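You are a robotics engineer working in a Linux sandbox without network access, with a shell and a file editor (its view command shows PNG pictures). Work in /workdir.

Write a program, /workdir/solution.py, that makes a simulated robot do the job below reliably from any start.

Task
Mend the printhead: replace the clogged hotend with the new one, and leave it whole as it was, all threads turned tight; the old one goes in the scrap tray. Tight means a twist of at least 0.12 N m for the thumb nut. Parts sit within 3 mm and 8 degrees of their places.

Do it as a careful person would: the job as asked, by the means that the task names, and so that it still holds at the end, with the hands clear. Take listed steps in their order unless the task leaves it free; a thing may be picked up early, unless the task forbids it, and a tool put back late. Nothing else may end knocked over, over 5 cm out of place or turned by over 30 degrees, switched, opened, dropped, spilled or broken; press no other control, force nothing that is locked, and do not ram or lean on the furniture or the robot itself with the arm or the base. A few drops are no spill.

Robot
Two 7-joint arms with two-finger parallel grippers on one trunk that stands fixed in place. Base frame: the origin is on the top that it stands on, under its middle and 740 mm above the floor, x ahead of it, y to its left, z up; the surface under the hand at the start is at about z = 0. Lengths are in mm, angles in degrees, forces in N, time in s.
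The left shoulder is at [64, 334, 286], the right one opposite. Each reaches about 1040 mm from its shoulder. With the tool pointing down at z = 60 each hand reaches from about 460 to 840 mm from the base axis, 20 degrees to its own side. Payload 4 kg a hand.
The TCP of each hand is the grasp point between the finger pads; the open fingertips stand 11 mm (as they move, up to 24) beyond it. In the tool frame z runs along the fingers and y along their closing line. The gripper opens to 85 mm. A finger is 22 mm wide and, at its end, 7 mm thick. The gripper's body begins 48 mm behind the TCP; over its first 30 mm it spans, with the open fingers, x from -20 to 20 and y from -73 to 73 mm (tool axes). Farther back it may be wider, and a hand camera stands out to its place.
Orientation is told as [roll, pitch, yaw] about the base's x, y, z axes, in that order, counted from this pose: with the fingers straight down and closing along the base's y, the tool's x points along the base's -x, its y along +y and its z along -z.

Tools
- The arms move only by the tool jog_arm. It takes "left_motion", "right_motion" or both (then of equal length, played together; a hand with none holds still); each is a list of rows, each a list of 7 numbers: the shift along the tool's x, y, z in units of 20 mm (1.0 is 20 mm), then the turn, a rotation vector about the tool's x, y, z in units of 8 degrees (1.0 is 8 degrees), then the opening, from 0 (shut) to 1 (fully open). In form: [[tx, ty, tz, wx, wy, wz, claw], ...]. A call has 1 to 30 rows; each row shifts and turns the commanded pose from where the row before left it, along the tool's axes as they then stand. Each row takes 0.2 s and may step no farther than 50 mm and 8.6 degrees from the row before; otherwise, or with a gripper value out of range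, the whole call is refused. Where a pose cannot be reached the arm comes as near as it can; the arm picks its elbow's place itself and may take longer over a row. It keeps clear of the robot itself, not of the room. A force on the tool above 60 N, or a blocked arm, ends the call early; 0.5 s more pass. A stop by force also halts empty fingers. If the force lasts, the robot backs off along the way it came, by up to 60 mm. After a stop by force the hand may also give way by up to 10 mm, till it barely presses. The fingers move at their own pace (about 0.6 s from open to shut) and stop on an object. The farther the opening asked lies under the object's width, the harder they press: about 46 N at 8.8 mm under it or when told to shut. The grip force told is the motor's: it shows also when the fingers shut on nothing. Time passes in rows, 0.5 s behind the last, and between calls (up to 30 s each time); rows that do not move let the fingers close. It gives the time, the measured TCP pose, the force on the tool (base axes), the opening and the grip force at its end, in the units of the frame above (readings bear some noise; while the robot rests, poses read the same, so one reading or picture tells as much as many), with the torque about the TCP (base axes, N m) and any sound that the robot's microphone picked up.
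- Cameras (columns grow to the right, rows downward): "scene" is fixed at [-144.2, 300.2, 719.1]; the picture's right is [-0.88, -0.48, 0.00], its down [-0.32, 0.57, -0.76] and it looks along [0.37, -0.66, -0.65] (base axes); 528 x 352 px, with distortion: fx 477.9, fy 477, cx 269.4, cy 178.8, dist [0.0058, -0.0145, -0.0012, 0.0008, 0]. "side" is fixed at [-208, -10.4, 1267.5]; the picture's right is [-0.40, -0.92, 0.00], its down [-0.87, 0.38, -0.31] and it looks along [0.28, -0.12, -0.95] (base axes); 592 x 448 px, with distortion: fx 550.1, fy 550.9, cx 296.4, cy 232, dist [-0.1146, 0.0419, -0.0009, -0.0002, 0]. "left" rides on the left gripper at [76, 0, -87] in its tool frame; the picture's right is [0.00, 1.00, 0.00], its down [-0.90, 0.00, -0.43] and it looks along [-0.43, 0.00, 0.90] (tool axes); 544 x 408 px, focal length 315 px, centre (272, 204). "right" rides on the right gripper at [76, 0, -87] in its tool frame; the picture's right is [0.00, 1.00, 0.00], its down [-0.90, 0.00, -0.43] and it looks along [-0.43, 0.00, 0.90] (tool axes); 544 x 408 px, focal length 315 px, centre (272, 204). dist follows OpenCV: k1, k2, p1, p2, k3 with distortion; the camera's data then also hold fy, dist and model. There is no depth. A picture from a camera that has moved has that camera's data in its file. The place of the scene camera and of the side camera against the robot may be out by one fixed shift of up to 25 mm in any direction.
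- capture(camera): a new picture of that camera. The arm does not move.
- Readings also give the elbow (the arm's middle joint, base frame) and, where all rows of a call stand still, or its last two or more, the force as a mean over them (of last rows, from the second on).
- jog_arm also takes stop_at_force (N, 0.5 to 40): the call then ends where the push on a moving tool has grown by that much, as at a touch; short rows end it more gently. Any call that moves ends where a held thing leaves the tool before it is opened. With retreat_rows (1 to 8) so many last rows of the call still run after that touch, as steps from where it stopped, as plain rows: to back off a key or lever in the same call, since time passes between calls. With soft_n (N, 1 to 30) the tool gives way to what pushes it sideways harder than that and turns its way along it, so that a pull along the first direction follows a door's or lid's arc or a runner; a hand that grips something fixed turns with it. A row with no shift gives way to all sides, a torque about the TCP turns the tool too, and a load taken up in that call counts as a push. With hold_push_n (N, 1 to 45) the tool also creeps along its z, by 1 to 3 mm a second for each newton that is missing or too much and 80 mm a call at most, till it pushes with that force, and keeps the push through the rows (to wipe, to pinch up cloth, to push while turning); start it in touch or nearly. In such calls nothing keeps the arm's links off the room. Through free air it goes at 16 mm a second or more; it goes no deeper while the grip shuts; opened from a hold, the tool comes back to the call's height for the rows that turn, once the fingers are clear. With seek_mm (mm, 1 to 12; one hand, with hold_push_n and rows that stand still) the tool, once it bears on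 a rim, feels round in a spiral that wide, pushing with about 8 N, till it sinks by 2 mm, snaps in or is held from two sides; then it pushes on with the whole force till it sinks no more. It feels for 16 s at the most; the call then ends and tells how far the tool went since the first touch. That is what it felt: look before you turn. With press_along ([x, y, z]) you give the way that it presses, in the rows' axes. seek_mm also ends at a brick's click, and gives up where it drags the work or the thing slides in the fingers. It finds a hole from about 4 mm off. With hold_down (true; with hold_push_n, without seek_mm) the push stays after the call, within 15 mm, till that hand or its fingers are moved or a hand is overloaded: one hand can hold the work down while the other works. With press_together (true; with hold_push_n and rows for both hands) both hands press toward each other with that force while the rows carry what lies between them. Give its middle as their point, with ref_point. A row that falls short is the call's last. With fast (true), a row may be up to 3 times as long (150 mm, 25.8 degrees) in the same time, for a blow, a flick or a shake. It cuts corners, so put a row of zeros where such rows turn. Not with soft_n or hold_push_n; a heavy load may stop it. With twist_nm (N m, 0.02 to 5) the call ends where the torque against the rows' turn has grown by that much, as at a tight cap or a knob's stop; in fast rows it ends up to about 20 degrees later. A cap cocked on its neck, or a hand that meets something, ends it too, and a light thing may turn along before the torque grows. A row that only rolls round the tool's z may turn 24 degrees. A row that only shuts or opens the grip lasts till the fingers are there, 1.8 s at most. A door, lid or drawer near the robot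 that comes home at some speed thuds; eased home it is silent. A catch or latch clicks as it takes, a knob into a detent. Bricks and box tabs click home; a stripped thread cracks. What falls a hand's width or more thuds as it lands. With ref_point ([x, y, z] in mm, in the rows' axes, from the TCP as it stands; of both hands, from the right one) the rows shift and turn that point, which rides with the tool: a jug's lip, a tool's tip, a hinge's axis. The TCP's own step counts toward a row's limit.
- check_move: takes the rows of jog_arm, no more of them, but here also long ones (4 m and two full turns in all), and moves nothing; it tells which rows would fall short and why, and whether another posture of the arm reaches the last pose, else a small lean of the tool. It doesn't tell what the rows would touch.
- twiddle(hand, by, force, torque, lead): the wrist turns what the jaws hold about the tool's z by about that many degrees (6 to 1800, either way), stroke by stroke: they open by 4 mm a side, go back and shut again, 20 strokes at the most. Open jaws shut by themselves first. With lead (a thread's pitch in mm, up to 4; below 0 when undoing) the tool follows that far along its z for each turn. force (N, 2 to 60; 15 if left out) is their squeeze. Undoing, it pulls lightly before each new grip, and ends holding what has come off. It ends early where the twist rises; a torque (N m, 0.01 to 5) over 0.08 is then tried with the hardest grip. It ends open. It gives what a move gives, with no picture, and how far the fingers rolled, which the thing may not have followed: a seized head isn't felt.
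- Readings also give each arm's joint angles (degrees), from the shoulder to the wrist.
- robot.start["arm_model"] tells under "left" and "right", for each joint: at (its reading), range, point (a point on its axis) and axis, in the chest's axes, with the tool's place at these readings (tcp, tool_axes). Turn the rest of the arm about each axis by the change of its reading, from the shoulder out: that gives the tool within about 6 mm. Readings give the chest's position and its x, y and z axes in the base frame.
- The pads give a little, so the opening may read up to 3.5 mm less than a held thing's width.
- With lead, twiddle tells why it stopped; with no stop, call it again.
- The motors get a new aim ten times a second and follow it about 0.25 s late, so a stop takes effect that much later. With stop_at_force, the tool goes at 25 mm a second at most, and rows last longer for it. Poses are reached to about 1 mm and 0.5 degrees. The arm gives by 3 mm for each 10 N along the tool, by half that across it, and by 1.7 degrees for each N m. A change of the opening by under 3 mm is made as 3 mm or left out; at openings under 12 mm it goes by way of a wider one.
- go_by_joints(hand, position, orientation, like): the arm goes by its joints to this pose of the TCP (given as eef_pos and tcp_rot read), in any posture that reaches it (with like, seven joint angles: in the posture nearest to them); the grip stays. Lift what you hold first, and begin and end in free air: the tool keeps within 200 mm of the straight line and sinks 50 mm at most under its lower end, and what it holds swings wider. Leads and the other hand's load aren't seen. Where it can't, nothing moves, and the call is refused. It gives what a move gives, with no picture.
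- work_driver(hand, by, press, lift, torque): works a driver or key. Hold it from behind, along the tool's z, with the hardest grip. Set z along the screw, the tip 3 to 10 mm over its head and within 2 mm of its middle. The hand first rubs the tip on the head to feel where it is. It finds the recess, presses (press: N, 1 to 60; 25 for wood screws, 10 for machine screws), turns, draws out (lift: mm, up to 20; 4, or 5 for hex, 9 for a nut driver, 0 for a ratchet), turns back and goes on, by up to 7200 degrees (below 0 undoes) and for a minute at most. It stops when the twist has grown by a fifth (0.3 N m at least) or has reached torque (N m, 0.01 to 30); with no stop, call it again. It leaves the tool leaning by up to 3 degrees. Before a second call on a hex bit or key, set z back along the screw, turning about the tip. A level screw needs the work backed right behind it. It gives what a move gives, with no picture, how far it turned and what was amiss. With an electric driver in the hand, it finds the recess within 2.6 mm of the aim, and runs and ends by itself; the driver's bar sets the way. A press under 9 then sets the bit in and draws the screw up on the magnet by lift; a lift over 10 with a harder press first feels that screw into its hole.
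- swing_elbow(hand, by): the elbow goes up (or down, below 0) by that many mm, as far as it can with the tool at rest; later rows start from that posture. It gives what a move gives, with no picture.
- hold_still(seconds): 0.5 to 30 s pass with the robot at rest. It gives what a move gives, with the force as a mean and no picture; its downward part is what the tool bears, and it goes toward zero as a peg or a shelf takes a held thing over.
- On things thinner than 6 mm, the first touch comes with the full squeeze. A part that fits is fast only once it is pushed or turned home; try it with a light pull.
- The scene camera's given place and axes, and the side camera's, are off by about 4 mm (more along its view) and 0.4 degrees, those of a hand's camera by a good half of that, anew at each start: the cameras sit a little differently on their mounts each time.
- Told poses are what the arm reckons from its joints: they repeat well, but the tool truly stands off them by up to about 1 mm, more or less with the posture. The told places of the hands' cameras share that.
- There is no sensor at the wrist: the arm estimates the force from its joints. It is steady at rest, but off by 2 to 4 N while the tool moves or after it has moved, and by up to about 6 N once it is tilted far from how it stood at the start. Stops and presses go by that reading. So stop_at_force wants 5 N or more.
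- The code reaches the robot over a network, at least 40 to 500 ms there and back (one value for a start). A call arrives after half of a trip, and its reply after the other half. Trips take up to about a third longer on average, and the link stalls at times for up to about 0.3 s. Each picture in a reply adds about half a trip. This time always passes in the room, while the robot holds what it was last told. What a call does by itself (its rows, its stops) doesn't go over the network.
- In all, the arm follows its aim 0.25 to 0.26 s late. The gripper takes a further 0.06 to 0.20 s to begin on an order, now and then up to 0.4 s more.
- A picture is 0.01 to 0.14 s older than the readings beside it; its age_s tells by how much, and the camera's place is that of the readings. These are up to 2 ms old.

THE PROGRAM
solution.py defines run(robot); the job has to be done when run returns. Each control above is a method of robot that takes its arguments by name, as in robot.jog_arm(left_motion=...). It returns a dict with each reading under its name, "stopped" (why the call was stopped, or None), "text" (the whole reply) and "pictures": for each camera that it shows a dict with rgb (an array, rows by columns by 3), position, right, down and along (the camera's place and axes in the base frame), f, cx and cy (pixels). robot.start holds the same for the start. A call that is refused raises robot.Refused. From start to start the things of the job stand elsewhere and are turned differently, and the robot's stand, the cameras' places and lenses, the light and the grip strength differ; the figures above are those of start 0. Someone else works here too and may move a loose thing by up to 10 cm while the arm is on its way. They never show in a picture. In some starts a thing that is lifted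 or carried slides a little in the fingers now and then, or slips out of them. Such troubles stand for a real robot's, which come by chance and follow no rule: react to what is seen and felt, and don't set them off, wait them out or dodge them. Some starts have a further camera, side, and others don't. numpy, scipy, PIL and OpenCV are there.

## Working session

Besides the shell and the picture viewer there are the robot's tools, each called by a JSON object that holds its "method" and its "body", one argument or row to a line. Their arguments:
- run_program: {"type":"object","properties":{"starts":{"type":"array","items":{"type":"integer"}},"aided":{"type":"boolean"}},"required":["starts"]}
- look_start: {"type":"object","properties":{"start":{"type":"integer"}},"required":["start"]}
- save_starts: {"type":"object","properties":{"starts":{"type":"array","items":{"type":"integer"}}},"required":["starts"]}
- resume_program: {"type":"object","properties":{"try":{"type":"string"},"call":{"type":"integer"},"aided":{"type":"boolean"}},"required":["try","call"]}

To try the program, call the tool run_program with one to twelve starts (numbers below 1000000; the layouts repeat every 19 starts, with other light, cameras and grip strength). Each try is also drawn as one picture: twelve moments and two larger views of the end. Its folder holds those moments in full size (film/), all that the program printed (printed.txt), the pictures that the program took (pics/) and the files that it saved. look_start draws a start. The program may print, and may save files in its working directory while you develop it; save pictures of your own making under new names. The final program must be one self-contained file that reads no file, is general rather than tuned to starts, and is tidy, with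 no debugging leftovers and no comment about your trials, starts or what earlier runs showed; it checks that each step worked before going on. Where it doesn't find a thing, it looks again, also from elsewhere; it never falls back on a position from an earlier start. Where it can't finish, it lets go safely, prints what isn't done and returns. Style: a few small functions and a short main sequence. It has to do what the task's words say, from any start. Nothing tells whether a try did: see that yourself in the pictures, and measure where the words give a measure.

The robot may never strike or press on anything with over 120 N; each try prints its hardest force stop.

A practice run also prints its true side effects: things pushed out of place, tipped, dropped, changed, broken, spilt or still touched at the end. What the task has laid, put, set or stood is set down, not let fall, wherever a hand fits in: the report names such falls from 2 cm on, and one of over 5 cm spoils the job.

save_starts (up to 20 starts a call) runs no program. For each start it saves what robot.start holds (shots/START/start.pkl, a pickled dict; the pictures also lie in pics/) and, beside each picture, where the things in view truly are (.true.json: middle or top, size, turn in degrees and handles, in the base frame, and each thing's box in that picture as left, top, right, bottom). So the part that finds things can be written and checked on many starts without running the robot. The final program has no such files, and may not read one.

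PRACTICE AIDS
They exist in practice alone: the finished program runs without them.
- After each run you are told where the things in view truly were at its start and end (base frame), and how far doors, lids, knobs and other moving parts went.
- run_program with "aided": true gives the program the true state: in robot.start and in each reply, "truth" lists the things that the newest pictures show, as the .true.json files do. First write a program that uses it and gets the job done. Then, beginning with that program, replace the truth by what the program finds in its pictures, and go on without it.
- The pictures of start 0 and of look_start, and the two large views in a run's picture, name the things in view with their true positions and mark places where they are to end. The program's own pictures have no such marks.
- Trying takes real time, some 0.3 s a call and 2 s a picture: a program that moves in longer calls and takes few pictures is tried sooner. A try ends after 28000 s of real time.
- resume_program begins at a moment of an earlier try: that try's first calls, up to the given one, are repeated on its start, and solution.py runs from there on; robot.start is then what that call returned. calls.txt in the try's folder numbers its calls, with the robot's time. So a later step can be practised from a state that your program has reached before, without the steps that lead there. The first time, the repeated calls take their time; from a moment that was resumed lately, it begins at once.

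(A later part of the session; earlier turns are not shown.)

```bash
cd /workdir; cat src/c_vision.py
```

```text
# ---------------------------------------------------------------- pictures

CAMERA = shift(76, 0, -87) @ turn("y", -25.5) @ turn("z", 90)   # in the tool frame: x right, y down, z along the view
CELL = 4
TABLE = np.dstack(np.meshgrid(np.arange(-140.0, 580, CELL), np.arange(-740.0, 420, CELL), 0.0))
LIKE_ENOUGH, SURE = 0.5, 0.7   # likeness to a part: worth a closer look, and beyond doubt


def ramp(value, zero, one):
    return np.clip((value - zero) / (one - zero), 0, 1)


def blurred(image, sigma):
    return cv2.GaussianBlur(image, (0, 0), sigma)


def sample(image, pixels):
    """The image between its pixels; 0 beyond its border."""
    count = pixels.size // 2
    rows = np.resize(pixels.astype(np.float32), (count // 1024 + 1, 1024, 2))
    values = cv2.remap(image, rows, None, cv2.INTER_LINEAR)
    return values.reshape(-1, *image.shape[2:])[:count].reshape(pixels.shape[:-1] + image.shape[2:])


def climb(merit, start, step=1.0):
    """Where a function has its nearby maximum."""
    simplex = start + step * np.eye(len(start) + 1, len(start))
    return minimize(lambda x: -merit(x), start, method="Nelder-Mead", options=dict(initial_simplex=simplex, xatol=0.03)).x


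class View:
    """One picture of a hand's camera, with the fingers and the ignored parts blanked out."""

    def __init__(self, picture, gap, error, ignored=()):
        self.picture, self.gap, self.error, self.ignored = picture, gap, error, ignored
        self.rgb = picture["rgb"].astype(np.float32)
        told = shift(*picture["position"])
        told[:3, :3] = Rotation.from_matrix([picture[axis] for axis in ("right", "down", "along")]).as_matrix().T
        self.camera = told @ inv(CAMERA) @ shift(*error) @ CAMERA

    def pixels(self, points, camera=None):
        camera = self.camera if camera is None else camera
        local = (points - camera[:3, 3]) @ camera[:3, :3]
        scale = self.picture["f"] / np.maximum(local[..., 2:], 1)
        return local[..., :2] * scale + [self.picture["cx"] - 0.5, self.picture["cy"] - 0.5]

    def at(self, image, points):
        return sample(image, self.pixels(points))

    @cached_property
    def clear(self):
        mask = np.ones(self.rgb.shape[:2], np.float32)
        half, tip = self.gap / 2, fingertip(self.gap)
        finger = np.array([(12, half - 2, tip + 1), (-12, half - 2, tip + 1), (12, half + 12, tip), (-20, half - 4, -40),
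                           (20, half + 36, tip - 45), (20, 85, -70), (20, half - 4, -60), (-20, 85, -70)])
        blanks = [self.pixels(finger * [1, side, 1], shift(*self.error) @ CAMERA) for side in (1, -1)]
        blanks += [self.pixels(apply(part.pose, self.silhouette(part.shape, part.pose, 3))) for part in self.ignored]
        for corners in blanks:
            cv2.fillConvexPoly(mask, cv2.convexHull(corners.astype(np.int32)), 0)
        mask[-30:] = 0
        return mask

    def silhouette(self, shape, pose, grown=0.0):
        """The corners of a part's outline in this picture, in the part's frame."""
        body = np.vstack([shape.faces[0].rim(grown, z) for z in (0, shape.size[2])])
        return body[cv2.convexHull(self.pixels(apply(pose, body)).astype(np.float32), returnPoints=False)[:, 0]]

    @cached_property
    def colours(self):
        """How much each pixel is of each colour, from 0 to 1."""
        red, green, blue = blurred(self.rgb, 0.9).transpose(2, 0, 1) + 8
        warmth, yellowness, light = np.log(red / green), np.log(green / blue), (red + green + blue) / 3
        neutral = ramp(abs(warmth + 0.04), 0.22, 0.13) * ramp(abs(yellowness + 0.04), 0.34, 0.22)
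        grain = blurred(abs(np.log(light / blurred(light, 2))), 2.5)
        warm = (warmth > 0.05) & (yellowness > 0.2) & (light > 60)
        wood_warmth, wood_yellowness, wood_light = (np.median(one[warm]) for one in (warmth, yellowness, light))
        golden = ramp(yellowness - wood_yellowness, 0.13, 0.27) * ramp(warmth, 0.75, 0.6)
        pale = ramp(light / wood_light, 1.15, 1.3) * ramp(yellowness, 0.3, 0.42) * ramp(warmth - wood_warmth, -0.1, -0.16)
        gleaming = ramp(green, 210, 230) * ramp(yellowness, 0.1, 0.2) * ramp(warmth, 0.16, 0.1)
        colours = dict(
            teal=ramp(warmth, -0.18, -0.4),
            red=ramp(warmth, 0.42, 0.7) * ramp(yellowness, 0.55, 0.4),
            yellow=np.max([golden, pale, gleaming], axis=0),
            black=neutral * ramp(light, 105, 70),
            silver=neutral * ramp(light, 50, 70),
            finned=neutral * ramp(grain, 0.02, 0.045) * ramp(cv2.morphologyEx(light, cv2.MORPH_CLOSE, np.ones((5, 5))), 50, 70),
            burnt=np.maximum(ramp(light, 100, 75), ramp(warmth, 0.38, 0.5)),
            wood=((abs(warmth - wood_warmth) < 0.17) & (light > 0.4 * wood_light)
                  & (yellowness > wood_yellowness / 2) & (yellowness < wood_yellowness + 0.3)))
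        return {name: (share * self.clear).astype(np.float32) for name, share in colours.items()}

    @cached_property
    def tones(self):
        return blurred(np.sqrt(self.rgb + 8), 0.8)


def camera_error(views):
    """How far the camera sits off its nominal place on the hand, from where it shows the fully open fingers."""
    half, tip = views[0].gap / 2, fingertip(FULL_OPEN)
    edges = np.array([  # two ends and a point on the darker side
        ((-11, 0, -7), (-11, 0, -34), (0, 0, -11)), ((-6, 0, 0), (6, 0, 0), (0, 0, -11)),
        ((11, 1.45, -5), (11, 1.45, -35), (0, 0, -11)), ((11, 6.6, -12), (11, 6.6, -35), (11, 20, -11)),
        ((11, 1.5, -3.55), (11, 6, -3.55), (11, 3, -11)), ((11, 2, -37.3), (11, 6, -37.3), (11, 3, -61))]) + (0, half, tip)
    edges = np.concatenate([edges, edges * (1, -1, 1)])
    grey = np.sqrt(np.mean([view.rgb.mean(axis=2) for view in views], axis=0))
    coarse, fine = (np.dstack(np.gradient(blurred(grey, sigma))[::-1]) for sigma in (2.5, 1.0))

    def contrast(error, slope):
        a, b, dark = views[0].pixels(edges, shift(*error) @ CAMERA).transpose(1, 0, 2)
        across = (b - a)[:, ::-1] * (1, -1) / norm(b - a, axis=1, keepdims=True)
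        across *= np.sign(((a - dark) * across).sum(axis=1, keepdims=True))
        return (sample(slope, np.linspace(a, b, 20)) * across).sum() / 20

    tries = np.array(list(itertools.product(range(-6, 7, 2), range(-6, 7, 2), range(-8, 9, 2))), float)
    error = max(tries, key=lambda error: contrast(error, coarse))
    for slope in (coarse, fine):
        error = climb(lambda error: contrast(error, slope), error)
    return error


def wide(cells, size):
    """Those of the table's cells that make up patches at least this wide."""
    return cv2.morphologyEx(cells.astype(np.uint8), cv2.MORPH_OPEN, np.ones((size // CELL | 1,) * 2)) > 0


def distance_from(cells):
    return cv2.distanceTransform((~cells).astype(np.uint8), cv2.DIST_L2, 5) * CELL


def bare_table(views):
    """Which cells of the table are bare, each judged by the nearest view."""
    bare = np.array([view.at(view.colours["wood"], TABLE) > 0.6 for view in views])
    distance = [norm(TABLE - view.camera[:3, 3], axis=-1) + 1e4 * (view.at(view.clear, TABLE) < 1) for view in views]
    chosen = np.take_along_axis(bare, np.argmin(distance, axis=0)[None], axis=0)[0] & (np.min(distance, axis=0) < 1e4)
    return wide(cv2.medianBlur(chosen.astype(np.uint8), 3), 36)


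class Leaflet:
    """The tall card that leans back behind the work. What the pictures do not show is taken for part of it."""

    def __init__(self, bare):
        cells = wide(~bare, 160)
        self.distance = distance_from(cells) - distance_from(~cells)

    def rise(self, tools, opening, margin):
        """How far each tool pose has to rise for the hand to pass it by the margin."""
        balls = hand_balls(opening)
        centres, radii = apply(tools, balls[:, :3]), balls[:, 3] + margin
        distance = sample(self.distance, (centres[..., :2] - TABLE[0, 0, :2]) / CELL)
        needed = np.minimum(radii / np.cos(LEAFLET_SLOPE) - distance * np.tan(LEAFLET_SLOPE), LEAFLET_TOP + radii)
        return np.maximum(needed - centres[..., 2], 0).max(axis=1)


# ---------------------------------------------------------------- finding a part in pictures

def likeness(view, shape, poses):
    """For each pose: how well the part's faces show their colours, and how little of its colour lies around it."""
    def share(image, points):
        pixels = view.pixels(apply(poses, points))
        return sample(image, pixels).sum(axis=-1) / np.maximum(sample(view.clear, pixels).sum(axis=-1), 0.6 * len(points))

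    faces = [share(view.colours[face.colour], face.spots()) for face in shape.faces]
    top = shape.faces[0]
    rims = (top.rim(7, z)[::round(top.length / 7)] for z in (0, top.z))
    beside = np.minimum(*(view.at(view.colours[top.colour], apply(poses, rim)) for rim in rims))
    return np.prod(faces, axis=0) ** (1 / len(faces)) - beside.mean(axis=-1)


def edge_points(view, shape, pose):
    """Points on the part's visible edges, in its frame, and the direction across each edge in the picture."""
    corners = view.silhouette(shape, pose)
    loops = [spaced(np.vstack([corners, corners[:1]]))] + [face.rim() for face in shape.faces + shape.holes]
    pixels = [view.pixels(apply(pose, loop)) for loop in loops]
    along = np.vstack([np.roll(loop, -1, axis=0) - np.roll(loop, 1, axis=0) for loop in pixels])
    points, across = np.vstack(loops), along[:, ::-1] * (1, -1) / (norm(along, axis=1, keepdims=True) + 1e-9)
    seen = view.at(view.clear, apply(pose, points)) > 0.99
    return points[seen], across[seen]


def around(pose, shape, reach):
    """Poses like this one: shifted by up to the reach, and turned by up to twice as many degrees."""
    yaws = [0] if shape.round else np.linspace(-2 * reach, 2 * reach, 13)
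    poses = np.tile([pose @ turn("z", yaw) for yaw in yaws], ((2 * reach + 1) ** 2, 1, 1, 1))
    poses[..., :2, 3] += np.array(list(itertools.product(range(-reach, reach + 1), repeat=2)))[:, None]
    return poses.reshape(-1, 4, 4)


def refine(views, shape, pose):
    """Shifts and turns the pose until the part's edges lie on those in the pictures."""
    def contrast(poses):
        total = 0.0
        for view, points, across in edges:
            pixels = view.pixels(apply(poses, points))
            tone, colour = (sample(image, pixels + width * across) - sample(image, pixels - width * across)
                            for image in (view.tones, view.colours[shape.faces[0].colour]))
            total += (np.log1p(2 * norm(tone, axis=-1)) + abs(colour) / 2).sum(axis=-1)
        return total

    def moved(change):
        return pose @ flat(*change[:2], 0, 0 if shape.round else change[2])

    for width, reach in ((2.0, 6), (1.0, 0)):
        edges = [(view, *edge_points(view, shape, pose)) for view in views]
        poses = around(pose, shape, reach)
        pose = poses[contrast(poses).argmax()]
        pose = moved(climb(lambda change: contrast(moved(change)), np.zeros(2 if shape.round else 3), step=0.7))
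    return pose


def follow(view, shape, pose):
    """The pose of a part that lies about there, or None."""
    poses = around(pose, shape, 8)
    scores = likeness(view, shape, poses)
    if scores.max() < LIKE_ENOUGH:
        return None
    tied = poses[scores > scores.max() - 0.03].mean(axis=0)
    return refine([view], shape, flat(*tied[:3, 3], heading(tied)))


def sightings(view, shape, ground):
    """Poses of what looks like such a part. The ground gives its height on each cell of the table, or nan."""
    top = shape.faces[0]
    places = TABLE + np.nan_to_num(ground)[..., None] * (0, 0, 1)
    coloured = view.at(view.colours[top.colour], places + (0, 0, top.z))
    inner, outer = (cv2.blur(coloured, (round(size / CELL) | 1,) * 2) for size in (top.width, 1.5 * top.length))
    merit = np.where((inner > 0.25) & np.isfinite(ground), inner - outer, 0)
    places = places.reshape(-1, 3)[np.argsort(-merit, axis=None)[:np.clip((merit > 0.05).sum(), 1, 600)]]
    yaws = [0] if shape.round else range(0, 180 if shape.symmetric else 360, 12)
    poses = np.tile([turn("z", yaw) for yaw in yaws], (len(places), 1, 1))
    poses[:, :3, 3] = np.repeat(places, len(yaws), axis=0)
    scores, found = likeness(view, shape, poses), []
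    while len(found) < 4 and scores.max() > LIKE_ENOUGH - 0.15:
        best = poses[scores.argmax()]
        found.append(follow(view, shape, best))
        scores[norm(poses[:, :3, 3] - best[:3, 3], axis=1) < top.width] = 0
    return [pose for pose in found if pose is not None]


def sight(views, shape, ground):
    """The pose on which the pictures agree best, or None."""
    poses = [pose for view in views for pose in sightings(view, shape, ground)]
    if not poses:
        return None
    scores = np.array([likeness(view, shape, np.array(poses)) for view in views])
    best = np.maximum(scores, 0).sum(axis=0).argmax()
    showing = [view for view, score in zip(views, scores[:, best]) if score > LIKE_ENOUGH]
    return refine(showing, shape, poses[best]) if showing else None


def shows_hole(view, pose):
    """Whether a nut has its dark hole on top, which it has not when it lies on its side."""
    hole, ring = (np.median(view.at(view.rgb.mean(axis=2), apply(pose, Face(2 * r, 2 * r, NUT.size[2], r).rim())))
                  for r in (1.3, 5))
    return hole < 0.6 * ring


def shows_grille(view, pose):
    """Whether the fan cover has its bright grille on top, and not the dark blades."""
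    middle = view.at(view.rgb.mean(axis=2), apply(pose, Face(34, 34, COVER.size[2], 17).spots()))
    around_it = view.at(view.rgb[..., 1].copy(), apply(pose, COVER.faces[0].spots()))
    return np.median(middle) > 0.45 * np.median(around_it)


def find_head(views):
    """The printhead's pose: the fan cover gives its place, the extruder hides the wood on one side of it."""
    cover = sight(views, COVER, np.full(TABLE.shape[:2], COVER_SEAT))
    if cover is None:
        return None
    extruder = Face(36, 36, 80, 3, x=70).spots()
    return min((flat(*cover[:2, 3], 0, heading(cover) + yaw) for yaw in (90, -90)),
               key=lambda head: sum(view.at(view.colours["wood"], apply(head, extruder)).sum() for view in views))
```

```bash
cd /workdir; cat src/d_arm.py
```

```text
# ---------------------------------------------------------------- one arm

TRAVEL_Z = 125   # the TCP's least height on the way: what hangs from it clears the printhead


def above(pose, z=TRAVEL_Z):
    return shift(z=max(0.0, z - pose[2, 3])) @ pose


class Arm:
    """Moves one arm. Ways run in polar coordinates about its base, so that they never wind up the last joint."""

    def __init__(self, robot, side, hub, rest, lookouts):
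        self.robot, self.side = robot, side
        self.base, self.other_base = (
            np.add(robot.start["arm_model"][name]["point"][0], robot.start["chest position"])[:2]
            for name in (side, "left" if side == "right" else "right"))
        self.hub = self.polar(shift(*hub, 0) @ DOWN)[:2]   # free air in which to turn the hand
        self.rest = flat(*rest) @ DOWN
        self.lookouts = [flat(*place) @ DOWN for place in lookouts]
        self.camera_error, self.leaflet = np.zeros(3), None
        self.read(robot.start)
        self.aim, self.opening = self.tcp, FULL_OPEN

    def read(self, reply):
        side = self.side
        self.tcp = shift(*reply[f"{side}_eef_pos"]) @ turn("xyz", reply[f"{side}_tcp_rot"]) @ turn("y", 180)
        self.gap, self.twist = reply[f"{side}_finger_gap"], reply[f"{side}_ft_torque"][2]
        self.stopped = reply["stopped"]

    def polar(self, pose):
        """Radius, bearing, height, two leans and the spin, which is 0 with the camera facing away from the base."""
        x, y = pose[:2, 3] - self.base
        bearing = np.degrees(np.arctan2(y, x))
        angles = Rotation.from_matrix((turn("z", -bearing) @ pose @ DOWN)[:3, :3]).as_euler("XYZ", degrees=True)
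        return np.array([np.hypot(x, y), bearing, pose[2, 3], *angles])

    def from_polar(self, q):
        return flat(*self.base, q[2], q[1]) @ shift(q[0]) @ turn("XYZ", q[3:]) @ DOWN

    def steps(self, way, stride=35, swing=8.3):
        """Poses from the present aim along the way, at most a stride and a swing apart."""
        poses, a = [], self.polar(self.aim)
        for b in map(self.polar, way):
            if abs(wrap(b[5] - a[5])) < 45:
                b[5] = a[5] + wrap(b[5] - a[5])
            probes = [self.from_polar(q) for q in np.linspace(a, b, 9)]
            need = 8 * max(max(np.divide(apart(*pair), (stride, swing))) for pair in zip(probes, probes[1:]))
            poses += [self.from_polar(q) for q in np.linspace(a, b, int(np.ceil(need - 1e-3)) + 1)[1:]]
            a = b
        return poses or [self.aim]

    def rows(self, poses, opening):
        moves = [inv(a) @ b for a, b in zip([self.aim] + poses, poses)]
        rows = [np.r_[move[:3, 3] / 20, rotvec(move) / 8, opening / FULL_OPEN].round(5).tolist() for move in moves]
        return {f"{self.side}_motion": rows}

    def can_follow(self, way, opening):
        poses = self.steps(way)
        poses = poses[::len(poses) // -30][::-1]   # thinned out to 30 at most, with the last one kept
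        try:
            return "every row is in reach" in self.robot.check_move(**self.rows(poses, opening))["text"]
        except self.robot.Refused:
            return False

    def play(self, poses, **options):
        """Runs through the poses; tells whether that went to the end."""
        for first in range(0, len(poses), 30):
            chunk = poses[first:first + 30]
            self.read(self.robot.jog_arm(**self.rows(chunk, self.opening), **options))
            if self.stopped or np.any(np.greater(apart(self.tcp, chunk[-1]), (7, 4))):
                self.aim = self.tcp
                return False
            self.aim = chunk[-1]
        return True

    def move(self, goal):
        """A short move through free air."""
        if not self.play(self.steps([goal])):
            raise Mishap(f"the {self.side} arm did not arrive ({self.stopped or 'it fell short'})")

    def route(self, goal, opening):
        """A way up, across and down to the goal that keeps clear of the robot and the leaflet, or None."""
        start, end = above(self.aim), above(goal)
        high = max(start[2, 3], end[2, 3])
        by_hub = [self.from_polar(np.r_[self.hub, self.polar(pose)[2:]]) for pose in (start, end)]
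        inward, outward = (self.from_polar(np.r_[self.hub[0], self.polar(pose)[1:]]) for pose in (start, end))
        ways = ([above(start, high), above(end, high), end], [start, *by_hub, end],
                [start, inward, *by_hub, outward, end])
        for way in ways:
            passing = np.array([above(pose) for pose in self.steps(way)])
            rise = self.leaflet.rise(passing, opening, margin=30).max() if self.leaflet else 0
            way = [shift(z=rise) @ pose for pose in way] + [end]
            if self.can_follow(way + [goal], opening):
                return way
        return None

    def approach(self, goal, opening=None):
        """Goes to the goal or, if that lies low, to the travel height over it. The fingers widen only there."""
        opening = self.opening if opening is None else opening
        self.opening = min(self.opening, opening)
        for _ in range(3):
            way = self.route(goal, opening)
            if way is None:
                break
            if self.play(self.steps(way)):
                return self.set_fingers(opening)
            if self.stopped:
                raise Mishap(f"the {self.side} arm was stopped ({self.stopped})")
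        raise Mishap(f"the {self.side} arm finds no way")

    def get_clear(self):
        """Rises to the travel height, and gives way to the other arm until it is free to go on from there."""
        for _ in range(4):
            if self.play(self.steps([above(self.aim)])) and self.route(self.rest, self.opening):
                return
            away = self.aim[:2, 3] - self.other_base
            self.feel_to(shift(*15 * away / norm(away)) @ self.aim)

    def feel_to(self, goal, force=7):
        """Moves gently towards the goal until the tool is there or meets something; tells how much is left."""
        near = shift(z=np.clip(self.aim[2, 3] - goal[2, 3], 0, 12)) @ goal
        if self.play(self.steps([near], 5, 2), stop_at_force=force + 1):
            self.play(self.steps([goal], 2, 2), stop_at_force=force)
        return apart(self.tcp, goal)[0]

    def come_down(self, goal):
        """Feels its way to a grasp; tells whether it got there."""
        for _ in range(3):
            if self.feel_to(goal) < 1.6:
                return True
            self.aim = self.tcp
        return apart(self.tcp, goal)[0] < 2.5

    def trim(self):
        """After a move through free air: takes out what presses have left between the aim and the tool."""
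        if apart(self.tcp, self.aim)[0] > 1.4:
            aim, self.aim = self.aim, self.tcp
            self.play(self.steps([aim]))

    def set_fingers(self, opening):
        self.opening = opening
        self.play([self.aim])

    def by_joints(self, pose, joints):
        angles = Rotation.from_matrix((pose @ turn("y", 180))[:3, :3]).as_euler("xyz", degrees=True)
        self.read(self.robot.go_by_joints(hand=self.side, position=pose[:3, 3].tolist(),
                                          orientation=angles.tolist(), like=list(joints)))
        self.aim = self.tcp

    def look(self):
        self.trim()
        self.play([self.aim])
        return View(self.robot.capture(camera=self.side)["pictures"][self.side], self.gap, self.camera_error)
```

```bash
cd /workdir; cat src/e_job.py
```

```text
# ---------------------------------------------------------------- the work

RIGHT_FOLDED = shift(-77, -650.5, 266.6) @ turn("xyz", (-1.9, 3.4, 9.9)) @ turn("y", 180)
RIGHT_FOLDED_JOINTS = (0, -25, 90, 110, 30, 70, -90)   # leaning back, out of the left arm's way
RIGHT_REST_JOINTS = (-90, 0, 0, 110, 0, 70, 0)
LEANS = (0, 8, -8, 15, -15, 22, -22, 30, -30, 38, -38)
TIPPING = {   # the tool's poses in which a part is gripped and let go to tip it over
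    NUT: (shift(-5, 0, -1) @ grasp(NUT, 0, 25), grasp(NUT, 0, -55)),
    HOTEND_BY_ENDS: (grasp(HOTEND_BY_ENDS, 0), grasp(HOTEND_BY_ENDS, 0, -55)),
    COVER: (shift(28) @ grasp(COVER, 0, 38), shift(44) @ turn("y", -103) @ shift(44 + 28, 0, -12) @ grasp(COVER, 0, 38))}
ROLLING_ROOM = 50   # the opening round a nut that may have rolled


class Bench:
    """Knows where the things are and handles them, with one arm at a time; the left one where it can."""

    def __init__(self, robot):
        self.left = Arm(robot, "left", hub=(190, -80), rest=(250, 230, 390, 0),
                        lookouts=((240, -130, 330, 0), (120, -130, 330, 0), (310, 100, 330, 0)))
        self.right = Arm(robot, "right", hub=(225, -490), rest=(60, -580, 330, -90),
                         lookouts=((285, -420, 350, -20), (60, -580, 330, -90)))
        self.arm = self.right
        self.nuts = [Part(f"{side} thumb nut", NUT, shift(0, y, NUT_SEAT))
                     for side, y in (("left", STUD_Y), ("right", -STUD_Y))]
        self.cover = Part("fan cover", COVER, flat(0, 0, COVER_SEAT, 90))
        self.clamp = Part("hotend clamp", CLAMP, flat(0, 0, CLAMP_SEAT, 90))
        self.old = Part("clogged hotend", OLD_HOTEND, shift(z=HOTEND_SEAT))
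        self.new = Part("new hotend", NEW_HOTEND, shift(z=HOTEND_SEAT))
        self.tray = Part("scrap tray", TRAY)
        self.parts = [*self.nuts, self.cover, self.clamp, self.old, self.new, self.tray]
        self.head = self.bare = self.leaflet = None
        self.held = self.hold = None    # the part in the fingers, and the tool's pose in its frame
        self.leeway = 0.0               # how much lower than that the part may hang

    def use(self, arm):
        if arm is not self.arm:
            self.arm.approach(self.arm.rest, FULL_OPEN)
            if arm is self.left:
                self.right.by_joints(RIGHT_FOLDED, RIGHT_FOLDED_JOINTS)
            else:
                self.right.by_joints(self.right.rest, RIGHT_REST_JOINTS)
            self.arm = arm

    # ---- finding things

    def survey(self, arm):
        self.use(arm)
        views = []
        for pose in arm.lookouts:
            arm.approach(pose, FULL_OPEN)
            views.append(arm.look())
        arm.camera_error = camera_error(views)
        return [View(view.picture, view.gap, arm.camera_error) for view in views]

    def take_stock(self):
        """Lifts the hands clear of the leaflet, looks the table over and measures where the printhead is."""
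        for arm in (self.left, self.right):
            arm.move(above(arm.aim, 320))
        for _ in range(2):
            views = self.survey(self.right) + self.survey(self.left)
            self.head = find_head(views)
            if self.head is not None:
                break
        else:
            raise Stuck("the printhead is not to be seen")
        self.bare = bare_table(views)
        self.leaflet = self.left.leaflet = self.right.leaflet = Leaflet(self.bare)
        close = [self.look_at(self.head @ shift(z=NUT_SEAT), yaw) for yaw in (0, -90)]
        self.head = refine(close, COVER, self.head @ self.cover.seat) @ inv(self.cover.seat)
        for part in (*self.nuts, self.cover, self.clamp, self.old):
            part.pose = self.head @ part.seat
        for part in (self.tray, self.new):
            if not self.spot(part, views, self.ground(part)):
                self.search(part)

    def look_at(self, pose, yaw=0, height=90):
        """A picture of a place from near by, the camera as close to the given side as is comfortable."""
        tools = [flat(*pose[:2, 3], max(TRAVEL_Z, pose[2, 3] + height), yaw + more) @ shift(x, y) @ DOWN
                 for more in range(0, 360, 30) for x in (10, 50, 90, 150) for y in (0, 40, -40)]
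        extra = [abs(wrap(heading(tool) - yaw)) / 10 + apart(tool, pose)[0] / 10 for tool in tools]
        cost = self.strain(self.arm, np.array(tools), 60) + extra
        for index in np.argsort(cost)[:12]:
            if np.isfinite(cost[index]) and self.arm.route(tools[index], 60):
                self.arm.approach(tools[index], 60)
                return self.arm.look()
        raise Mishap("no place from which to look")

    def others(self, *parts):
        return [other for other in self.parts if other.pose is not None and other not in (*parts, self.held)]

    def ground(self, part):
        """The height at which the part would rest on each cell of the table; nan where it cannot lie."""
        height = np.where(distance_from(self.bare) < part.shape.size[1] / 2 + 30, 0, np.nan)
        below = [solid(self.head, *box) for box in HEAD_BOXES]
        below += [part_solid(other, TRAY_FLOOR if other is self.tray else None) for other in self.others(part)]
        for obstacle in below:
            frame, half, _ = obstacle
            top = half[2] - frame[2, 3]
            height = np.where(distance_to(obstacle, TABLE + (0, 0, top)) < 1, np.fmax(height, top), height)
        behind_robot = (TABLE[..., 0] < MAST[0] - 25) | (norm(TABLE[..., :2] - MAST, axis=-1) < 95)
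        return np.where(behind_robot, np.nan, height)

    def look_alikes(self, part):
        """What could be taken for the part: things of its colour, the extruder and, for its fins, the fan's grille."""
        alike = [other for other in self.others(part) if other.shape.faces[0].colour == part.shape.faces[0].colour]
        return alike + [Part("extruder", EXTRUDER, pose=self.head @ self.old.seat)] + [self.cover] * (part is self.old)

    def spot(self, part, views, ground):
        """Takes the part's pose from the pictures; tells its mean likeness in them, 0 if they do not show it."""
        views = [View(view.picture, view.gap, view.error, self.look_alikes(part)) for view in views]
        pose = sight(views, part.shape, ground)
        if pose is None:
            return 0.0
        if part.shape.symmetric:
            likely = pose if part.pose is None else part.pose
        else:   # a hotend fits its pocket one way round only
            likely = self.head @ part.seat if apart(pose, self.head @ part.seat)[0] < 6 else pose
        part.pose = pose @ turn("z", 180 * (apart(pose, likely)[1] > 90))
        on_clutter = pose[2, 3] < 1 and not sample(self.bare.astype(np.float32), (pose[:2, 3] - TABLE[0, 0, :2]) / CELL)
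        doubt = 2 if on_clutter and part is self.old else 1   # a grey bar with its shadow looks much the same
        return np.mean([max(0.01, likeness(view, part.shape, pose)) for view in views]) / doubt

    def close_views(self, part):
        """Two pictures of where the part is thought to be, by either arm."""
        for arm in (self.arm, self.left if self.arm is self.right else self.right):
            with suppress(Mishap):
                self.use(arm)
                return [self.look_at(shift(*part.pose[:2, 3]), yaw, height=190) for yaw in (0, -90)]
        return []

    def search(self, part):
        """Looks for a part from near by: where it was, then wherever the lookouts show something like it."""
        views, ground, before, found = [], self.ground(part), part.pose, [(0.0, part.pose)]
        for arm in (None, self.left, None, None, self.right, None, None):
            views += self.survey(arm) if arm else []
            if self.spot(part, views, ground) or (not views and part.pose is not None):
                place, close = part.pose[:2, 3], self.close_views(part)
                distance = norm(TABLE[..., :2] - place, axis=-1)
                found.append((self.spot(part, close, np.where(distance < 120, ground, np.nan)), part.pose))
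                if found[-1][0] > SURE:
                    break
                views += close
                ground[distance < 30] = np.nan
        best, part.pose = max(found, key=lambda entry: entry[0])
        if not best:
            raise Stuck(f"the {part.name} is not to be seen")
        if before is not None and apart(before, part.pose)[0] > 15:
            part.tried.clear()

    def confirm(self, part, view, strict=True):
        """Measures anew the pose of a part that should not have moved."""
        seen = follow(view, part.shape, part.pose)
        if strict and (seen is None or apart(seen, part.pose)[0] > 7):
            raise Mishap(f"the {part.name} is not where it should be")
        part.pose = part.pose if seen is None else seen

    # ---- choosing grasps and places

    def strain(self, arm, tools, opening, touching=()):
        """How awkward each tool pose is: near an obstacle, at the end of the reach or of the last joint's range."""
        balls = hand_balls(opening)
        centres = apply(tools, balls[:, :3])
        posts = [solid(shift(*a.base), (0, 0), (0, 0), (0, SHOULDER_Z), 66) for a in (self.left, self.right)]
        posts.append(solid(shift(*MAST), (0, 0), (0, 0), (0, 200), 50))
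        things = [solid(self.head, *box) for box in HEAD_BOXES]
        for part in self.others(*touching):
            things += walls(part) if part is self.tray else [part_solid(part)]
        cost = self.leaflet.rise(tools, opening, margin=10) / 2
        for obstacles, wanted, least in ((posts, 3, -12), (things, 3, -5)):
            room = np.min([distance_to(obstacle, centres) - balls[:, 3] for obstacle in obstacles], axis=(0, 2))
            cost = cost + np.where(room < least, np.inf, 2 * np.maximum(0, wanted - room))
        reach = norm(centres[:, -1] - [*arm.base, SHOULDER_Z], axis=1)
        spare = np.minimum(reach - WRIST_RANGE[0], WRIST_RANGE[1] - reach)
        spin = np.abs([arm.polar(tool)[5] for tool in tools])
        return cost + np.where(spare < 0, np.inf, 2 * np.maximum(0, 25 - spare)) + np.maximum(0, spin - 135) / 2

    def free_places(self, part, spots=6, turns=90):
        """Poses on bare table near the printhead, in reach of the left arm; for a hotend, of both arms."""
        spread = np.hypot(*part.shape.size[:2]) / 2
        limits = [distance_from(~self.bare) - max(32, spread + 6), self.leaflet.distance - spread - 30,
                  TABLE[..., 0] - 25, norm(TABLE[..., :2] - MAST, axis=-1) - 150]
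        for obstacle in [solid(self.head, *HEAD_BOXES[0])] + [part_solid(other) for other in self.others(part)]:
            limits.append(distance_to(obstacle, TABLE) - spread - 14)
        for arm in (self.left, self.right):
            radius = norm(TABLE[..., :2] - arm.base, axis=-1)
            limits += [radius - 232, 680 - radius] if arm is self.left or not part.shape.symmetric else [radius - 185]
        room = np.min(limits, axis=0)
        merit = np.where(room < 0, -np.inf, 10 * np.minimum(room, 18) - norm(TABLE - self.head[:3, 3], axis=-1))
        places = []
        for rank in range(spots):
            if np.isinf(merit.max()):
                break
            spot = TABLE[np.unravel_index(merit.argmax(), merit.shape)]
            places += [(8 * rank + abs(more) / 30, flat(*spot, heading(part.pose) + more))
                       for more in range(-180, 180, 30 if part.shape.round else turns)]
            merit[norm(TABLE - spot, axis=-1) < 50] = -np.inf
        return places

    def tray_places(self, part):
        return [(abs(x) / 4, self.tray.pose @ flat(x, 0, TRAY_FLOOR, yaw) @ shift(-part.shape.middle))
                for x in (0, 18, -18) for yaw in range(0, 360, 45)]

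    def seat_places(self, part):
        if part.shape.round:
            return [(0, self.head @ part.seat @ flat(0, 0, NUT_TRAVEL, yaw)) for yaw in range(0, 360, 20)]
        return [(0, self.head @ part.seat)]

    def ranked_places(self, arm, part, hold, places):
        """(cost, place) for the places that suit this hold, the best first."""
        if not places:
            return []
        tools = np.array([place @ hold for _, place in places])
        costs = self.strain(arm, tools, part.shape.opening, (part,)) + [cost for cost, _ in places]
        return [(costs[i], places[i][1]) for i in np.argsort(costs) if np.isfinite(costs[i])]

    def ranked_grasps(self, arm, part, places, rough):
        """(cost, grasp, hold, place), the best first. A rough grasp comes askew and shifts the part into the hold."""
        shape, options, askew, offsets = part.shape, [], [(0, 0)], [0]
        if rough:
            askew = list(itertools.product((0,) if shape.round else (0, 20, -20, 35, -35), (0, 10, -10, 18, -18)))
            offsets += [26, -26] * (shape.size[0] > 80)
        for x, yaw, pitch in itertools.product(offsets, range(0, 360, 30 if shape.round else 180), LEANS[:None if rough else 7]):
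            hold = shift(x) @ grasp(shape, yaw, pitch)
            for end_cost, place in self.ranked_places(arm, part, hold, places)[:1]:
                grasps = np.array([shift(x) @ grasp(shape, yaw + skew, pitch, roll) for skew, roll in askew])
                costs = self.strain(arm, part.pose @ grasps, shape.opening, (part,)) + self.like_failed(part, grasps)
                costs += end_cost + abs(pitch) + abs(x) / 2 + np.abs(askew) @ (1, 3)
                options += [(cost, one, hold, place) for cost, one in zip(costs, grasps) if np.isfinite(cost)]
        return sorted(options, key=lambda option: option[0])

    @staticmethod
    def like_failed(part, grasps):
        """For each grasp: how near the fingertips and the hand come to where they were in the grasps that failed."""
        points = np.array([(0, part.shape.opening / 2, 20), (0, -part.shape.opening / 2, 20), (0, 0, -120)])
        failed = apply(np.reshape(part.tried, (-1, 4, 4)), points).reshape(-1, 3)
        return np.maximum(0, 25 - norm(apply(grasps, points)[:, :, None] - failed, axis=-1)).sum(axis=(1, 2))

    def choose_grasp(self, part, places, arms, rough=False):
        """A grasp that serves both the part's pose and one of the places, or None. Changes arms where that helps."""
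        ranked = [(arm, self.ranked_grasps(arm, part, places(part), rough)) for arm in arms]
        ranked = [(options[0][0] + 30 * (arm is self.right), arm, options) for arm, options in ranked if options]
        for _, arm, options in sorted(ranked, key=lambda entry: entry[0]):
            self.use(arm)
            for _, one, hold, place in options[:30 if rough else 8]:
                if all(arm.route(tool, part.shape.opening + 4) for tool in (part.pose @ one, place @ hold)):
                    return one, hold
        return None

    # ---- picking and placing

    def has(self, part):
        return abs(self.arm.gap - part.shape.size[1]) < 3

    def check_grip(self, part):
        if not self.has(part):
            raise Mishap(f"the {part.name} is not in the fingers")
< truncated lines 257-338 >
...n its pocket or on its studs."""
        off = inv(self.head @ part.seat) @ part.pose
        return norm(off[:2, 3]) < 6 if part.shape.round else norm(off[:2, 3]) < 3 and abs(heading(off)) < 5

    def lies_in_tray(self, part):
        corners = apply(inv(self.tray.pose) @ part.pose, np.vstack([face.rim() for face in part.shape.faces]))
        return np.all(2 * abs(corners[:, :2]) < TRAY.size[:2])

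    def back_off(self):
        """Rises from the work and lays down what is held: on the table, or else where it came from."""
        arm, part = self.arm, self.held
        if part is not None and not self.has(part):
            self.held, part.pose = None, arm.tcp @ inv(self.hold)
        if self.held is None and not arm.opening:
            arm.set_fingers(min(FULL_OPEN, max(arm.gap + 12, NUT.opening)))
        arm.get_clear()
        if self.held is not None:
            with suppress(Mishap):
                self.put(self.free_places)
        if self.held is not None:
            self.put(lambda held: [(0, held.pose)], fitted=self.is_seated(part))

    def recover(self, part):
        self.back_off()
        self.search(part)
        if part is self.old:
            self.search(self.tray)

    def take(self, part, places, fitted):
        """Picks the part up; tells whether that hold serves one of the places, and not just a free one on the table."""
        both, loose = (self.left, self.right), not self.is_seated(part)
        if part.shape is NUT and not loose:
            self.unscrew(part)
            return True
        groping = loose and len(part.tried) > 0
        direct = None if groping else self.choose_grasp(part, places, both[:1] if fitted else both)
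        choice = direct or self.choose_grasp(part, self.free_places, both, rough=loose)
        if part.pose[2, 3] < 12 and (choice is None or len(part.tried) > 3):
            self.drag_out(part)
            raise Mishap(f"the {part.name} lay where the fingers could not get beside it")
        if choice is None:
            raise Mishap(f"the {part.name} is out of reach")
        self.pick(part, *choice, groping)
        return direct is not None or places == self.free_places

    def bring(self, part, places, fitted=False):
        """Takes the part to one of the places, by way of the table where no single grasp serves both ends."""
        troubled = False
        for attempt in range(14):
            try:
                if troubled:
                    self.recover(part)
                    troubled = False
                    if places == self.free_places and part.pose[2, 3] < 1:
                        return
                    if places == self.tray_places and attempt > 2 and self.lies_in_tray(part):
                        return
                if self.take(part, places, fitted):
                    return self.put(places, fitted)
                self.put(self.free_places)
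            except Mishap as why:
                print(f"trying again: {why}")
                troubled = True
        raise Stuck(f"the {part.name} could not be brought to its place")

    def fit_cover(self):
        for _ in range(3):
            self.bring(self.cover, self.seat_places, fitted=True)
            if shows_grille(self.arm.look(), self.cover.pose):
                return
            print("trying again: the fan cover is upside down")
            with suppress(Mishap):
                self.turn_over(self.cover)
            self.recover(self.cover)
        raise Stuck("the fan cover is upside down")

    # ---- righting parts that have fallen

    def drag_out(self, part):
        """Presses the shut fingers on the part and slides it out into the open, the way that shows least besides wood."""
        views = [View(view.picture, view.gap, view.error, [part]) for view in self.close_views(part)]
        length, _, height = part.shape.size
        body, options = apply(part.pose @ shift(z=-height), part.shape.faces[0].spots()), []
        for yaw, lean, far in itertools.product(range(0, 360, 15), LEANS[:5], (45 + length, -45 - length)):
            way = np.linspace(0, far * (part.pose @ turn("z", yaw))[:3, 0], 25)
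            wood, seen = (np.max([view.at(image(view), body + way[:, None]) for view in views], axis=0, initial=0)
                          for image in (lambda view: view.colours["wood"], lambda view: view.clear))
            tools = np.array([shift(*step) @ part.pose @ shift(z=height) @ grasp(NUT, yaw, lean) for step in way[::6]])
            options.append((self.strain(self.arm, tools, 0, (part,)).max() + abs(lean) + 1000 * np.mean(seen - wood), tools))
        for cost, tools in sorted(options, key=lambda option: option[0])[:12]:
            if np.isfinite(cost) and all(self.arm.route(tool, 0) for tool in tools[[0, -1]]):
                self.arm.approach(tools[0], 0)
                self.arm.feel_to(shift(z=-10) @ tools[0])
                touching = shift(z=self.arm.tcp[2, 3] - tools[0, 2, 3]) @ tools
                self.arm.play(self.arm.steps(touching, stride=5), hold_push_n=4, stop_at_force=15)
                self.arm.aim, part.pose = self.arm.tcp, tools[-1] @ inv(tools[0]) @ part.pose
                return part.tried.clear()

    def tipping_place(self, part):
        """A free place where the left hand can lean far to the inner side, which keeps its elbow high."""
        places, (slanted, tipped) = [], TIPPING[part.shape]
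        for cost, place in self.free_places(part, spots=20, turns=30):
            askew = abs(self.left.polar(place @ DOWN)[5] - 90)
            if askew < 50:
                strain = self.strain(self.left, place @ slanted[None], ROLLING_ROOM, (part,))[0]
                places.append((cost / 4 + 10 * strain + askew / 2, place))
        for _, place in self.ranked_places(self.left, part, tipped, places)[:16]:
            if self.arm is self.right or self.left.route(place @ tipped, part.shape.opening):
                return place
        raise Mishap(f"no room to turn the {part.name} over")

    def tip(self, part, place, hold):
        """Grips the part, which may have rolled a little, and lets it go with the hand leaning far over."""
        self.use(self.left)
        self.left.approach(place @ hold, max(ROLLING_ROOM, part.shape.opening))
        self.close_on(part, place @ hold)
        self.check_grip(part)
        self.lift(part, TIPPING[part.shape][1])
        self.set_down(place)

    def lay_flat(self, part):
        """Takes the gripped nut or hotend, which stands on its edge, to where there is room and tips it onto a face."""
        by_ends = part if part.shape is NUT else Part(part.name, HOTEND_BY_ENDS, pose=part.pose)
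        gripped, yaw = (part, 0) if self.has(part) else (Part(part.name, part.shape.on_edge, pose=part.pose), 90)
        off_middle = (inv(self.arm.tcp) @ part.pose @ shift(part.shape.middle))[0, 3]
        holds = [grasp(gripped.shape, yaw + more) @ shift(-off_middle) for more in (0, 180)]
        place = self.tipping_place(by_ends)
        self.lift(gripped, holds[nearest(place @ holds, self.arm.aim)], leeway=15)
        self.set_down(place)
        part.pose, part.tried = place, []
        self.tip(by_ends, place, grasp(by_ends.shape, 0))

    def turn_over(self, part):
        """Tips a part that lies upside down. A nut ends on its edge; laying it flat from there brings it upright."""
        place = self.tipping_place(part)
        self.bring(part, lambda _: [(0, place @ turn("z", yaw)) for yaw in range(0, 360, 30 if part.shape.round else 180)])
        self.tip(part, place, TIPPING[part.shape][0])

    # ---- the thumb nuts

    def reach_for(self, nut):
        """Opens the fingers round the nut. Gives the tool's poses over the longest comfortable stroke, anticlockwise."""
        self.use(self.left)
        arm, stud, options = self.arm, self.head @ nut.seat, []
        for pitch in LEANS[:7]:
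            step = 7.5 if pitch else 22.5
            tools = np.array([stud @ grasp(NUT, yaw, pitch) for yaw in np.arange(0, 720, step)])
            costs = self.strain(arm, tools, NUT.opening, self.parts)
            for stroke, first in itertools.product((270, 180, 135, 90, 67.5, 45), range(len(tools) // 2)):
                span = slice(first, first + round(stroke / step) + 1)
                effort = (5 + 0.4 * stroke / step) * 360 / stroke
                options.append((effort + abs(pitch) / 2 + costs[span].max(), list(tools[span])))
        reachable = {}
        for cost, sweep in sorted(options, key=lambda option: option[0])[:150]:
            middle = sweep[len(sweep) // 2]
            for pose in (middle, sweep[0], sweep[-1]):
                key = pose.round(2).tobytes()
                if key not in reachable:
                    reachable[key] = np.isfinite(cost) and arm.route(pose, NUT.opening) is not None
                if not reachable[key]:
                    break
            else:
                arm.approach(middle, NUT.opening)
                self.confirm(nut, arm.look())
                if not arm.come_down(middle):
                    raise Mishap(f"the fingers met something beside the {nut.name}")
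                return sweep
        raise Stuck(f"no room to turn the {nut.name}")

    def grip_anew(self, nut, sweep):
        """Goes back to the sweep's beginning with open fingers and grips the nut there."""
        arm = self.arm
        arm.set_fingers(NUT.opening)
        here = nearest(sweep, arm.aim)
        if not arm.play([sweep[here]] + sweep[here::-1] + sweep[:1]):
            raise Mishap(f"the hand met something beside the {nut.name}")
        arm.trim()
        arm.set_fingers(0)
        self.check_grip(nut)

    def stroke(self, nut, sweep, limit):
        """Turns the gripped nut along the sweep; tells how far."""
        self.arm.play(sweep, twist_nm=limit)
        self.check_grip(nut)
        return max(15.0, nearest(sweep, self.arm.aim) * apart(*sweep[:2])[1])

    def comes_up(self, by):
        """Pulls lightly on the gripped nut."""
        start = self.arm.tcp[2, 3]
        self.arm.feel_to(shift(z=by) @ self.arm.aim, force=6)
        return self.arm.tcp[2, 3] > start + 3.5

    def unscrew(self, nut):
        """Turns the nut off its thread and lifts it from the stud."""
        sweep, turned = self.reach_for(nut), 0.0
        while turned < 12 * 360:
            risen = [shift(z=min(NUT_TRAVEL, PITCH * turned / 360)) @ pose for pose in sweep]
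            self.grip_anew(nut, risen)
            if self.comes_up(by=12):
                nut.pose = self.head @ nut.seat @ shift(z=NUT_TRAVEL)
                return self.lift(nut, inv(nut.pose) @ risen[0])
            turned += self.stroke(nut, risen, limit=0.8)
        raise Stuck(f"the {nut.name} does not come off")

    def start_thread(self, nut, sweep):
        """Turns the nut until it no longer comes up. One that never catches lies upside down."""
        for _ in range(6):
            self.grip_anew(nut, sweep)
            nut.turned = self.stroke(nut, [shift(z=-1) @ pose for pose in sweep], limit=0.4)
            self.grip_anew(nut, sweep)
            if not self.comes_up(by=7):
                return
            nut.turned = 0.0
            self.arm.feel_to(sweep[0])
        self.back_off()
        self.turn_over(nut)
        raise Mishap(f"the {nut.name} did not catch its thread")

    def felt_twist(self, nut, sweep):
        """Creeps on until the twist rises. What the reading then drops by as the fingers open is what the nut bore."""
        arm, axis = self.arm, self.head @ nut.seat
        self.grip_anew(nut, sweep)
        slack = arm.twist
        for _ in range(11):
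            arm.play([axis @ turn("z", -4) @ inv(axis) @ arm.aim])
            if arm.twist - slack > 1.5 * TIGHT:
                borne = arm.twist
                arm.set_fingers(NUT.opening)
                return borne - arm.twist
        return 0.0

    def run_down(self, nut, tighten):
        """Turns the nut to just short of its seat or, to tighten it, on until it bears the twist that is asked for."""
        sweep = self.reach_for(nut)[::-1]
        if not nut.turned:
            self.start_thread(nut, sweep)
        pressed = [shift(z=-0.5) @ pose for pose in sweep]
        goal = 360 * (NUT_TRAVEL / PITCH - (0 if tighten else 0.5))
        for _ in range(12):
            while nut.turned < goal:
                self.grip_anew(nut, sweep)
                nut.turned += self.stroke(nut, pressed, limit=0.4)
            if not tighten or self.felt_twist(nut, sweep) >= TIGHT:
                self.arm.set_fingers(NUT.opening)
                self.arm.get_clear()
                nut.pose = self.head @ nut.seat
                return
            goal = nut.turned + 120
        raise Stuck(f"the {nut.name} does not get tight")

    def screw_down(self, nut, tighten):
        for attempt in range(8):
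            try:
                if attempt:
                    self.recover(nut)
                if not self.is_seated(nut):
                    nut.turned = 0.0
                    self.bring(nut, self.seat_places, fitted=True)
                return self.run_down(nut, tighten)
            except Mishap as why:
                print(f"trying again: {why}")
        raise Stuck(f"the {nut.name} could not be screwed down")

    def stand_clear(self):
        self.use(self.left)
        self.left.approach(self.left.rest, FULL_OPEN)

    def let_go(self):
        """Leaves a job that cannot be finished, with nothing in the hand and nothing dropped."""
        with suppress(Mishap):
            self.back_off()
        if self.held is not None:
            self.arm.feel_to(shift(z=-self.arm.aim[2, 3]) @ self.arm.aim)
            self.arm.set_fingers(self.held.shape.opening)
        with suppress(Mishap):
            self.stand_clear()


def steps(bench):
    first, second = bench.nuts
    yield "find the parts", bench.take_stock
    for part in (first, second, bench.cover, bench.clamp):
        yield f"take off the {part.name}", partial(bench.bring, part, bench.free_places)
    yield "put the clogged hotend in the scrap tray", partial(bench.bring, bench.old, bench.tray_places)
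    for part in (bench.new, bench.clamp, bench.cover, first, second):
        fit = partial(bench.bring, part, bench.seat_places, fitted=True)
        yield f"put on the {part.name}", bench.fit_cover if part is bench.cover else fit
    yield f"run down the {first.name}", partial(bench.screw_down, first, tighten=False)
    for nut in (second, first, second):
        yield f"tighten the {nut.name}", partial(bench.screw_down, nut, tighten=True)
    yield "stand clear", bench.stand_clear


def run(robot):
    bench = Bench(robot)
    to_do = list(steps(bench))
    try:
        while to_do:
            to_do[0][1]()
            to_do.pop(0)
    except (Stuck, Mishap, robot.Refused) as why:
        print(f"Stopped: {why}. Not done: {'; '.join(name for name, _ in to_do)}.")
        with suppress(robot.Refused):
            bench.let_go()
```

```bash
cd /workdir; sed -n 250,345p src/e_job.py
```

```text
    def has(self, part):
        return abs(self.arm.gap - part.shape.size[1]) < 3

    def check_grip(self, part):
        if not self.has(part):
            raise Mishap(f"the {part.name} is not in the fingers")

    def close_on(self, part, tool):
        if not self.arm.come_down(tool):
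            raise Mishap(f"the fingers met something beside the {part.name}")
        self.arm.set_fingers(0)

    def grope_for(self, part, tool):
        """Comes down until the fingertips meet whatever the part lies on, and shuts them just over that."""
        if self.arm.feel_to(shift(z=-10) @ tool) > 40:
            raise Mishap(f"the fingers met something over the {part.name}")
        self.arm.play([shift(z=2) @ self.arm.tcp])
        self.arm.set_fingers(0)

    def pick(self, part, one, hold, groping):
        arm = self.arm
        arm.approach(part.pose @ one, part.shape.opening)
        view = arm.look()
        part.tried.append(one)
        self.confirm(part, view, strict=not groping)
        goal = part.pose @ one
        arm.move(above(goal))
        (self.grope_for if groping else self.close_on)(part, goal)
        by_faces = abs(arm.gap - part.shape.size[2]) < 2 and part not in (self.cover, self.clamp)
        if by_faces or (part.shape is NUT and self.has(part) and not shows_hole(view, part.pose)):
            self.lay_flat(part)
            raise Mishap(f"the {part.name} lay on its side")
        self.check_grip(part)
        across, _, along = (inv(goal) @ arm.tcp)[:3, 3] * (not groping)
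        self.lift(part, hold @ shift(across, 0, along), leeway=25 if groping else 9)
        part.tried.clear()

    def lift(self, part, hold, leeway=9):
        self.held, self.hold, self.leeway = part, hold, leeway
        start = self.arm.aim
        for force in (8, 14):
            left = self.arm.feel_to(above(start), force)
            self.check_grip(part)
            if left < 4 or self.arm.tcp[2, 3] > start[2, 3] + 35:
                return self.arm.get_clear()
        self.arm.feel_to(start)
        self.held = None
        raise Mishap(f"the {part.name} does not come free")

    def best_place(self, places):
        """The best of the places for the held part."""
        arm, part = self.arm, self.held
        for _, place in self.ranked_places(arm, part, self.hold, places)[:16]:
            if arm.route(place @ self.hold, part.shape.opening):
                return place
        raise Mishap(f"no place suits this hold on the {part.name}")

    def put(self, places, fitted=False):
        """Sets the held part down at the best of the places; a fitted one is felt onto its studs or into its pocket."""
        arm, part, place = self.arm, self.held, self.best_place(places(self.held))
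        under = [self.tray] if places == self.tray_places else []
        self.set_down(place, fitted, under)
        view = arm.look()
        for thing in [part] + under:
            self.confirm(thing, view)
        if fitted and not self.is_seated(part):
            raise Mishap(f"the {part.name} did not stay in its seat")

    def set_down(self, place, fitted=False, under=()):
        arm, part, goal = self.arm, self.held, place @ self.hold
        arm.approach(goal)
        arm.trim()
        for thing in under:
            self.confirm(thing, arm.look())
        for _ in range(3):
            self.check_grip(part)
            arm.feel_to(shift(z=-4) @ goal)
            if fitted and self.has(part) and arm.tcp[2, 3] > goal[2, 3] + 1.5:
                arm.play([arm.aim] * 3, hold_push_n=8, seek_mm=3)
            if self.has(part) and arm.tcp[2, 3] < goal[2, 3] + (part.shape.slack if fitted else self.leeway):
                arm.set_fingers(part.shape.opening)
                self.held, part.pose = None, place
                return arm.get_clear()
        self.bare &= norm(TABLE[..., :2] - goal[:2, 3], axis=-1) > 20
        raise Mishap(f"the {part.name} does not go down into its place")

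    def is_seated(self, part):
        """Whether the part was last seen in its pocket or on its studs."""
        off = inv(self.head @ part.seat) @ part.pose
        return norm(off[:2, 3]) < 6 if part.shape.round else norm(off[:2, 3]) < 3 and abs(heading(off)) < 5

    def lies_in_tray(self, part):
        corners = apply(inv(self.tray.pose) @ part.pose, np.vstack([face.rim() for face in part.shape.faces]))
        return np.all(2 * abs(corners[:, :2]) < TRAY.size[:2])
```

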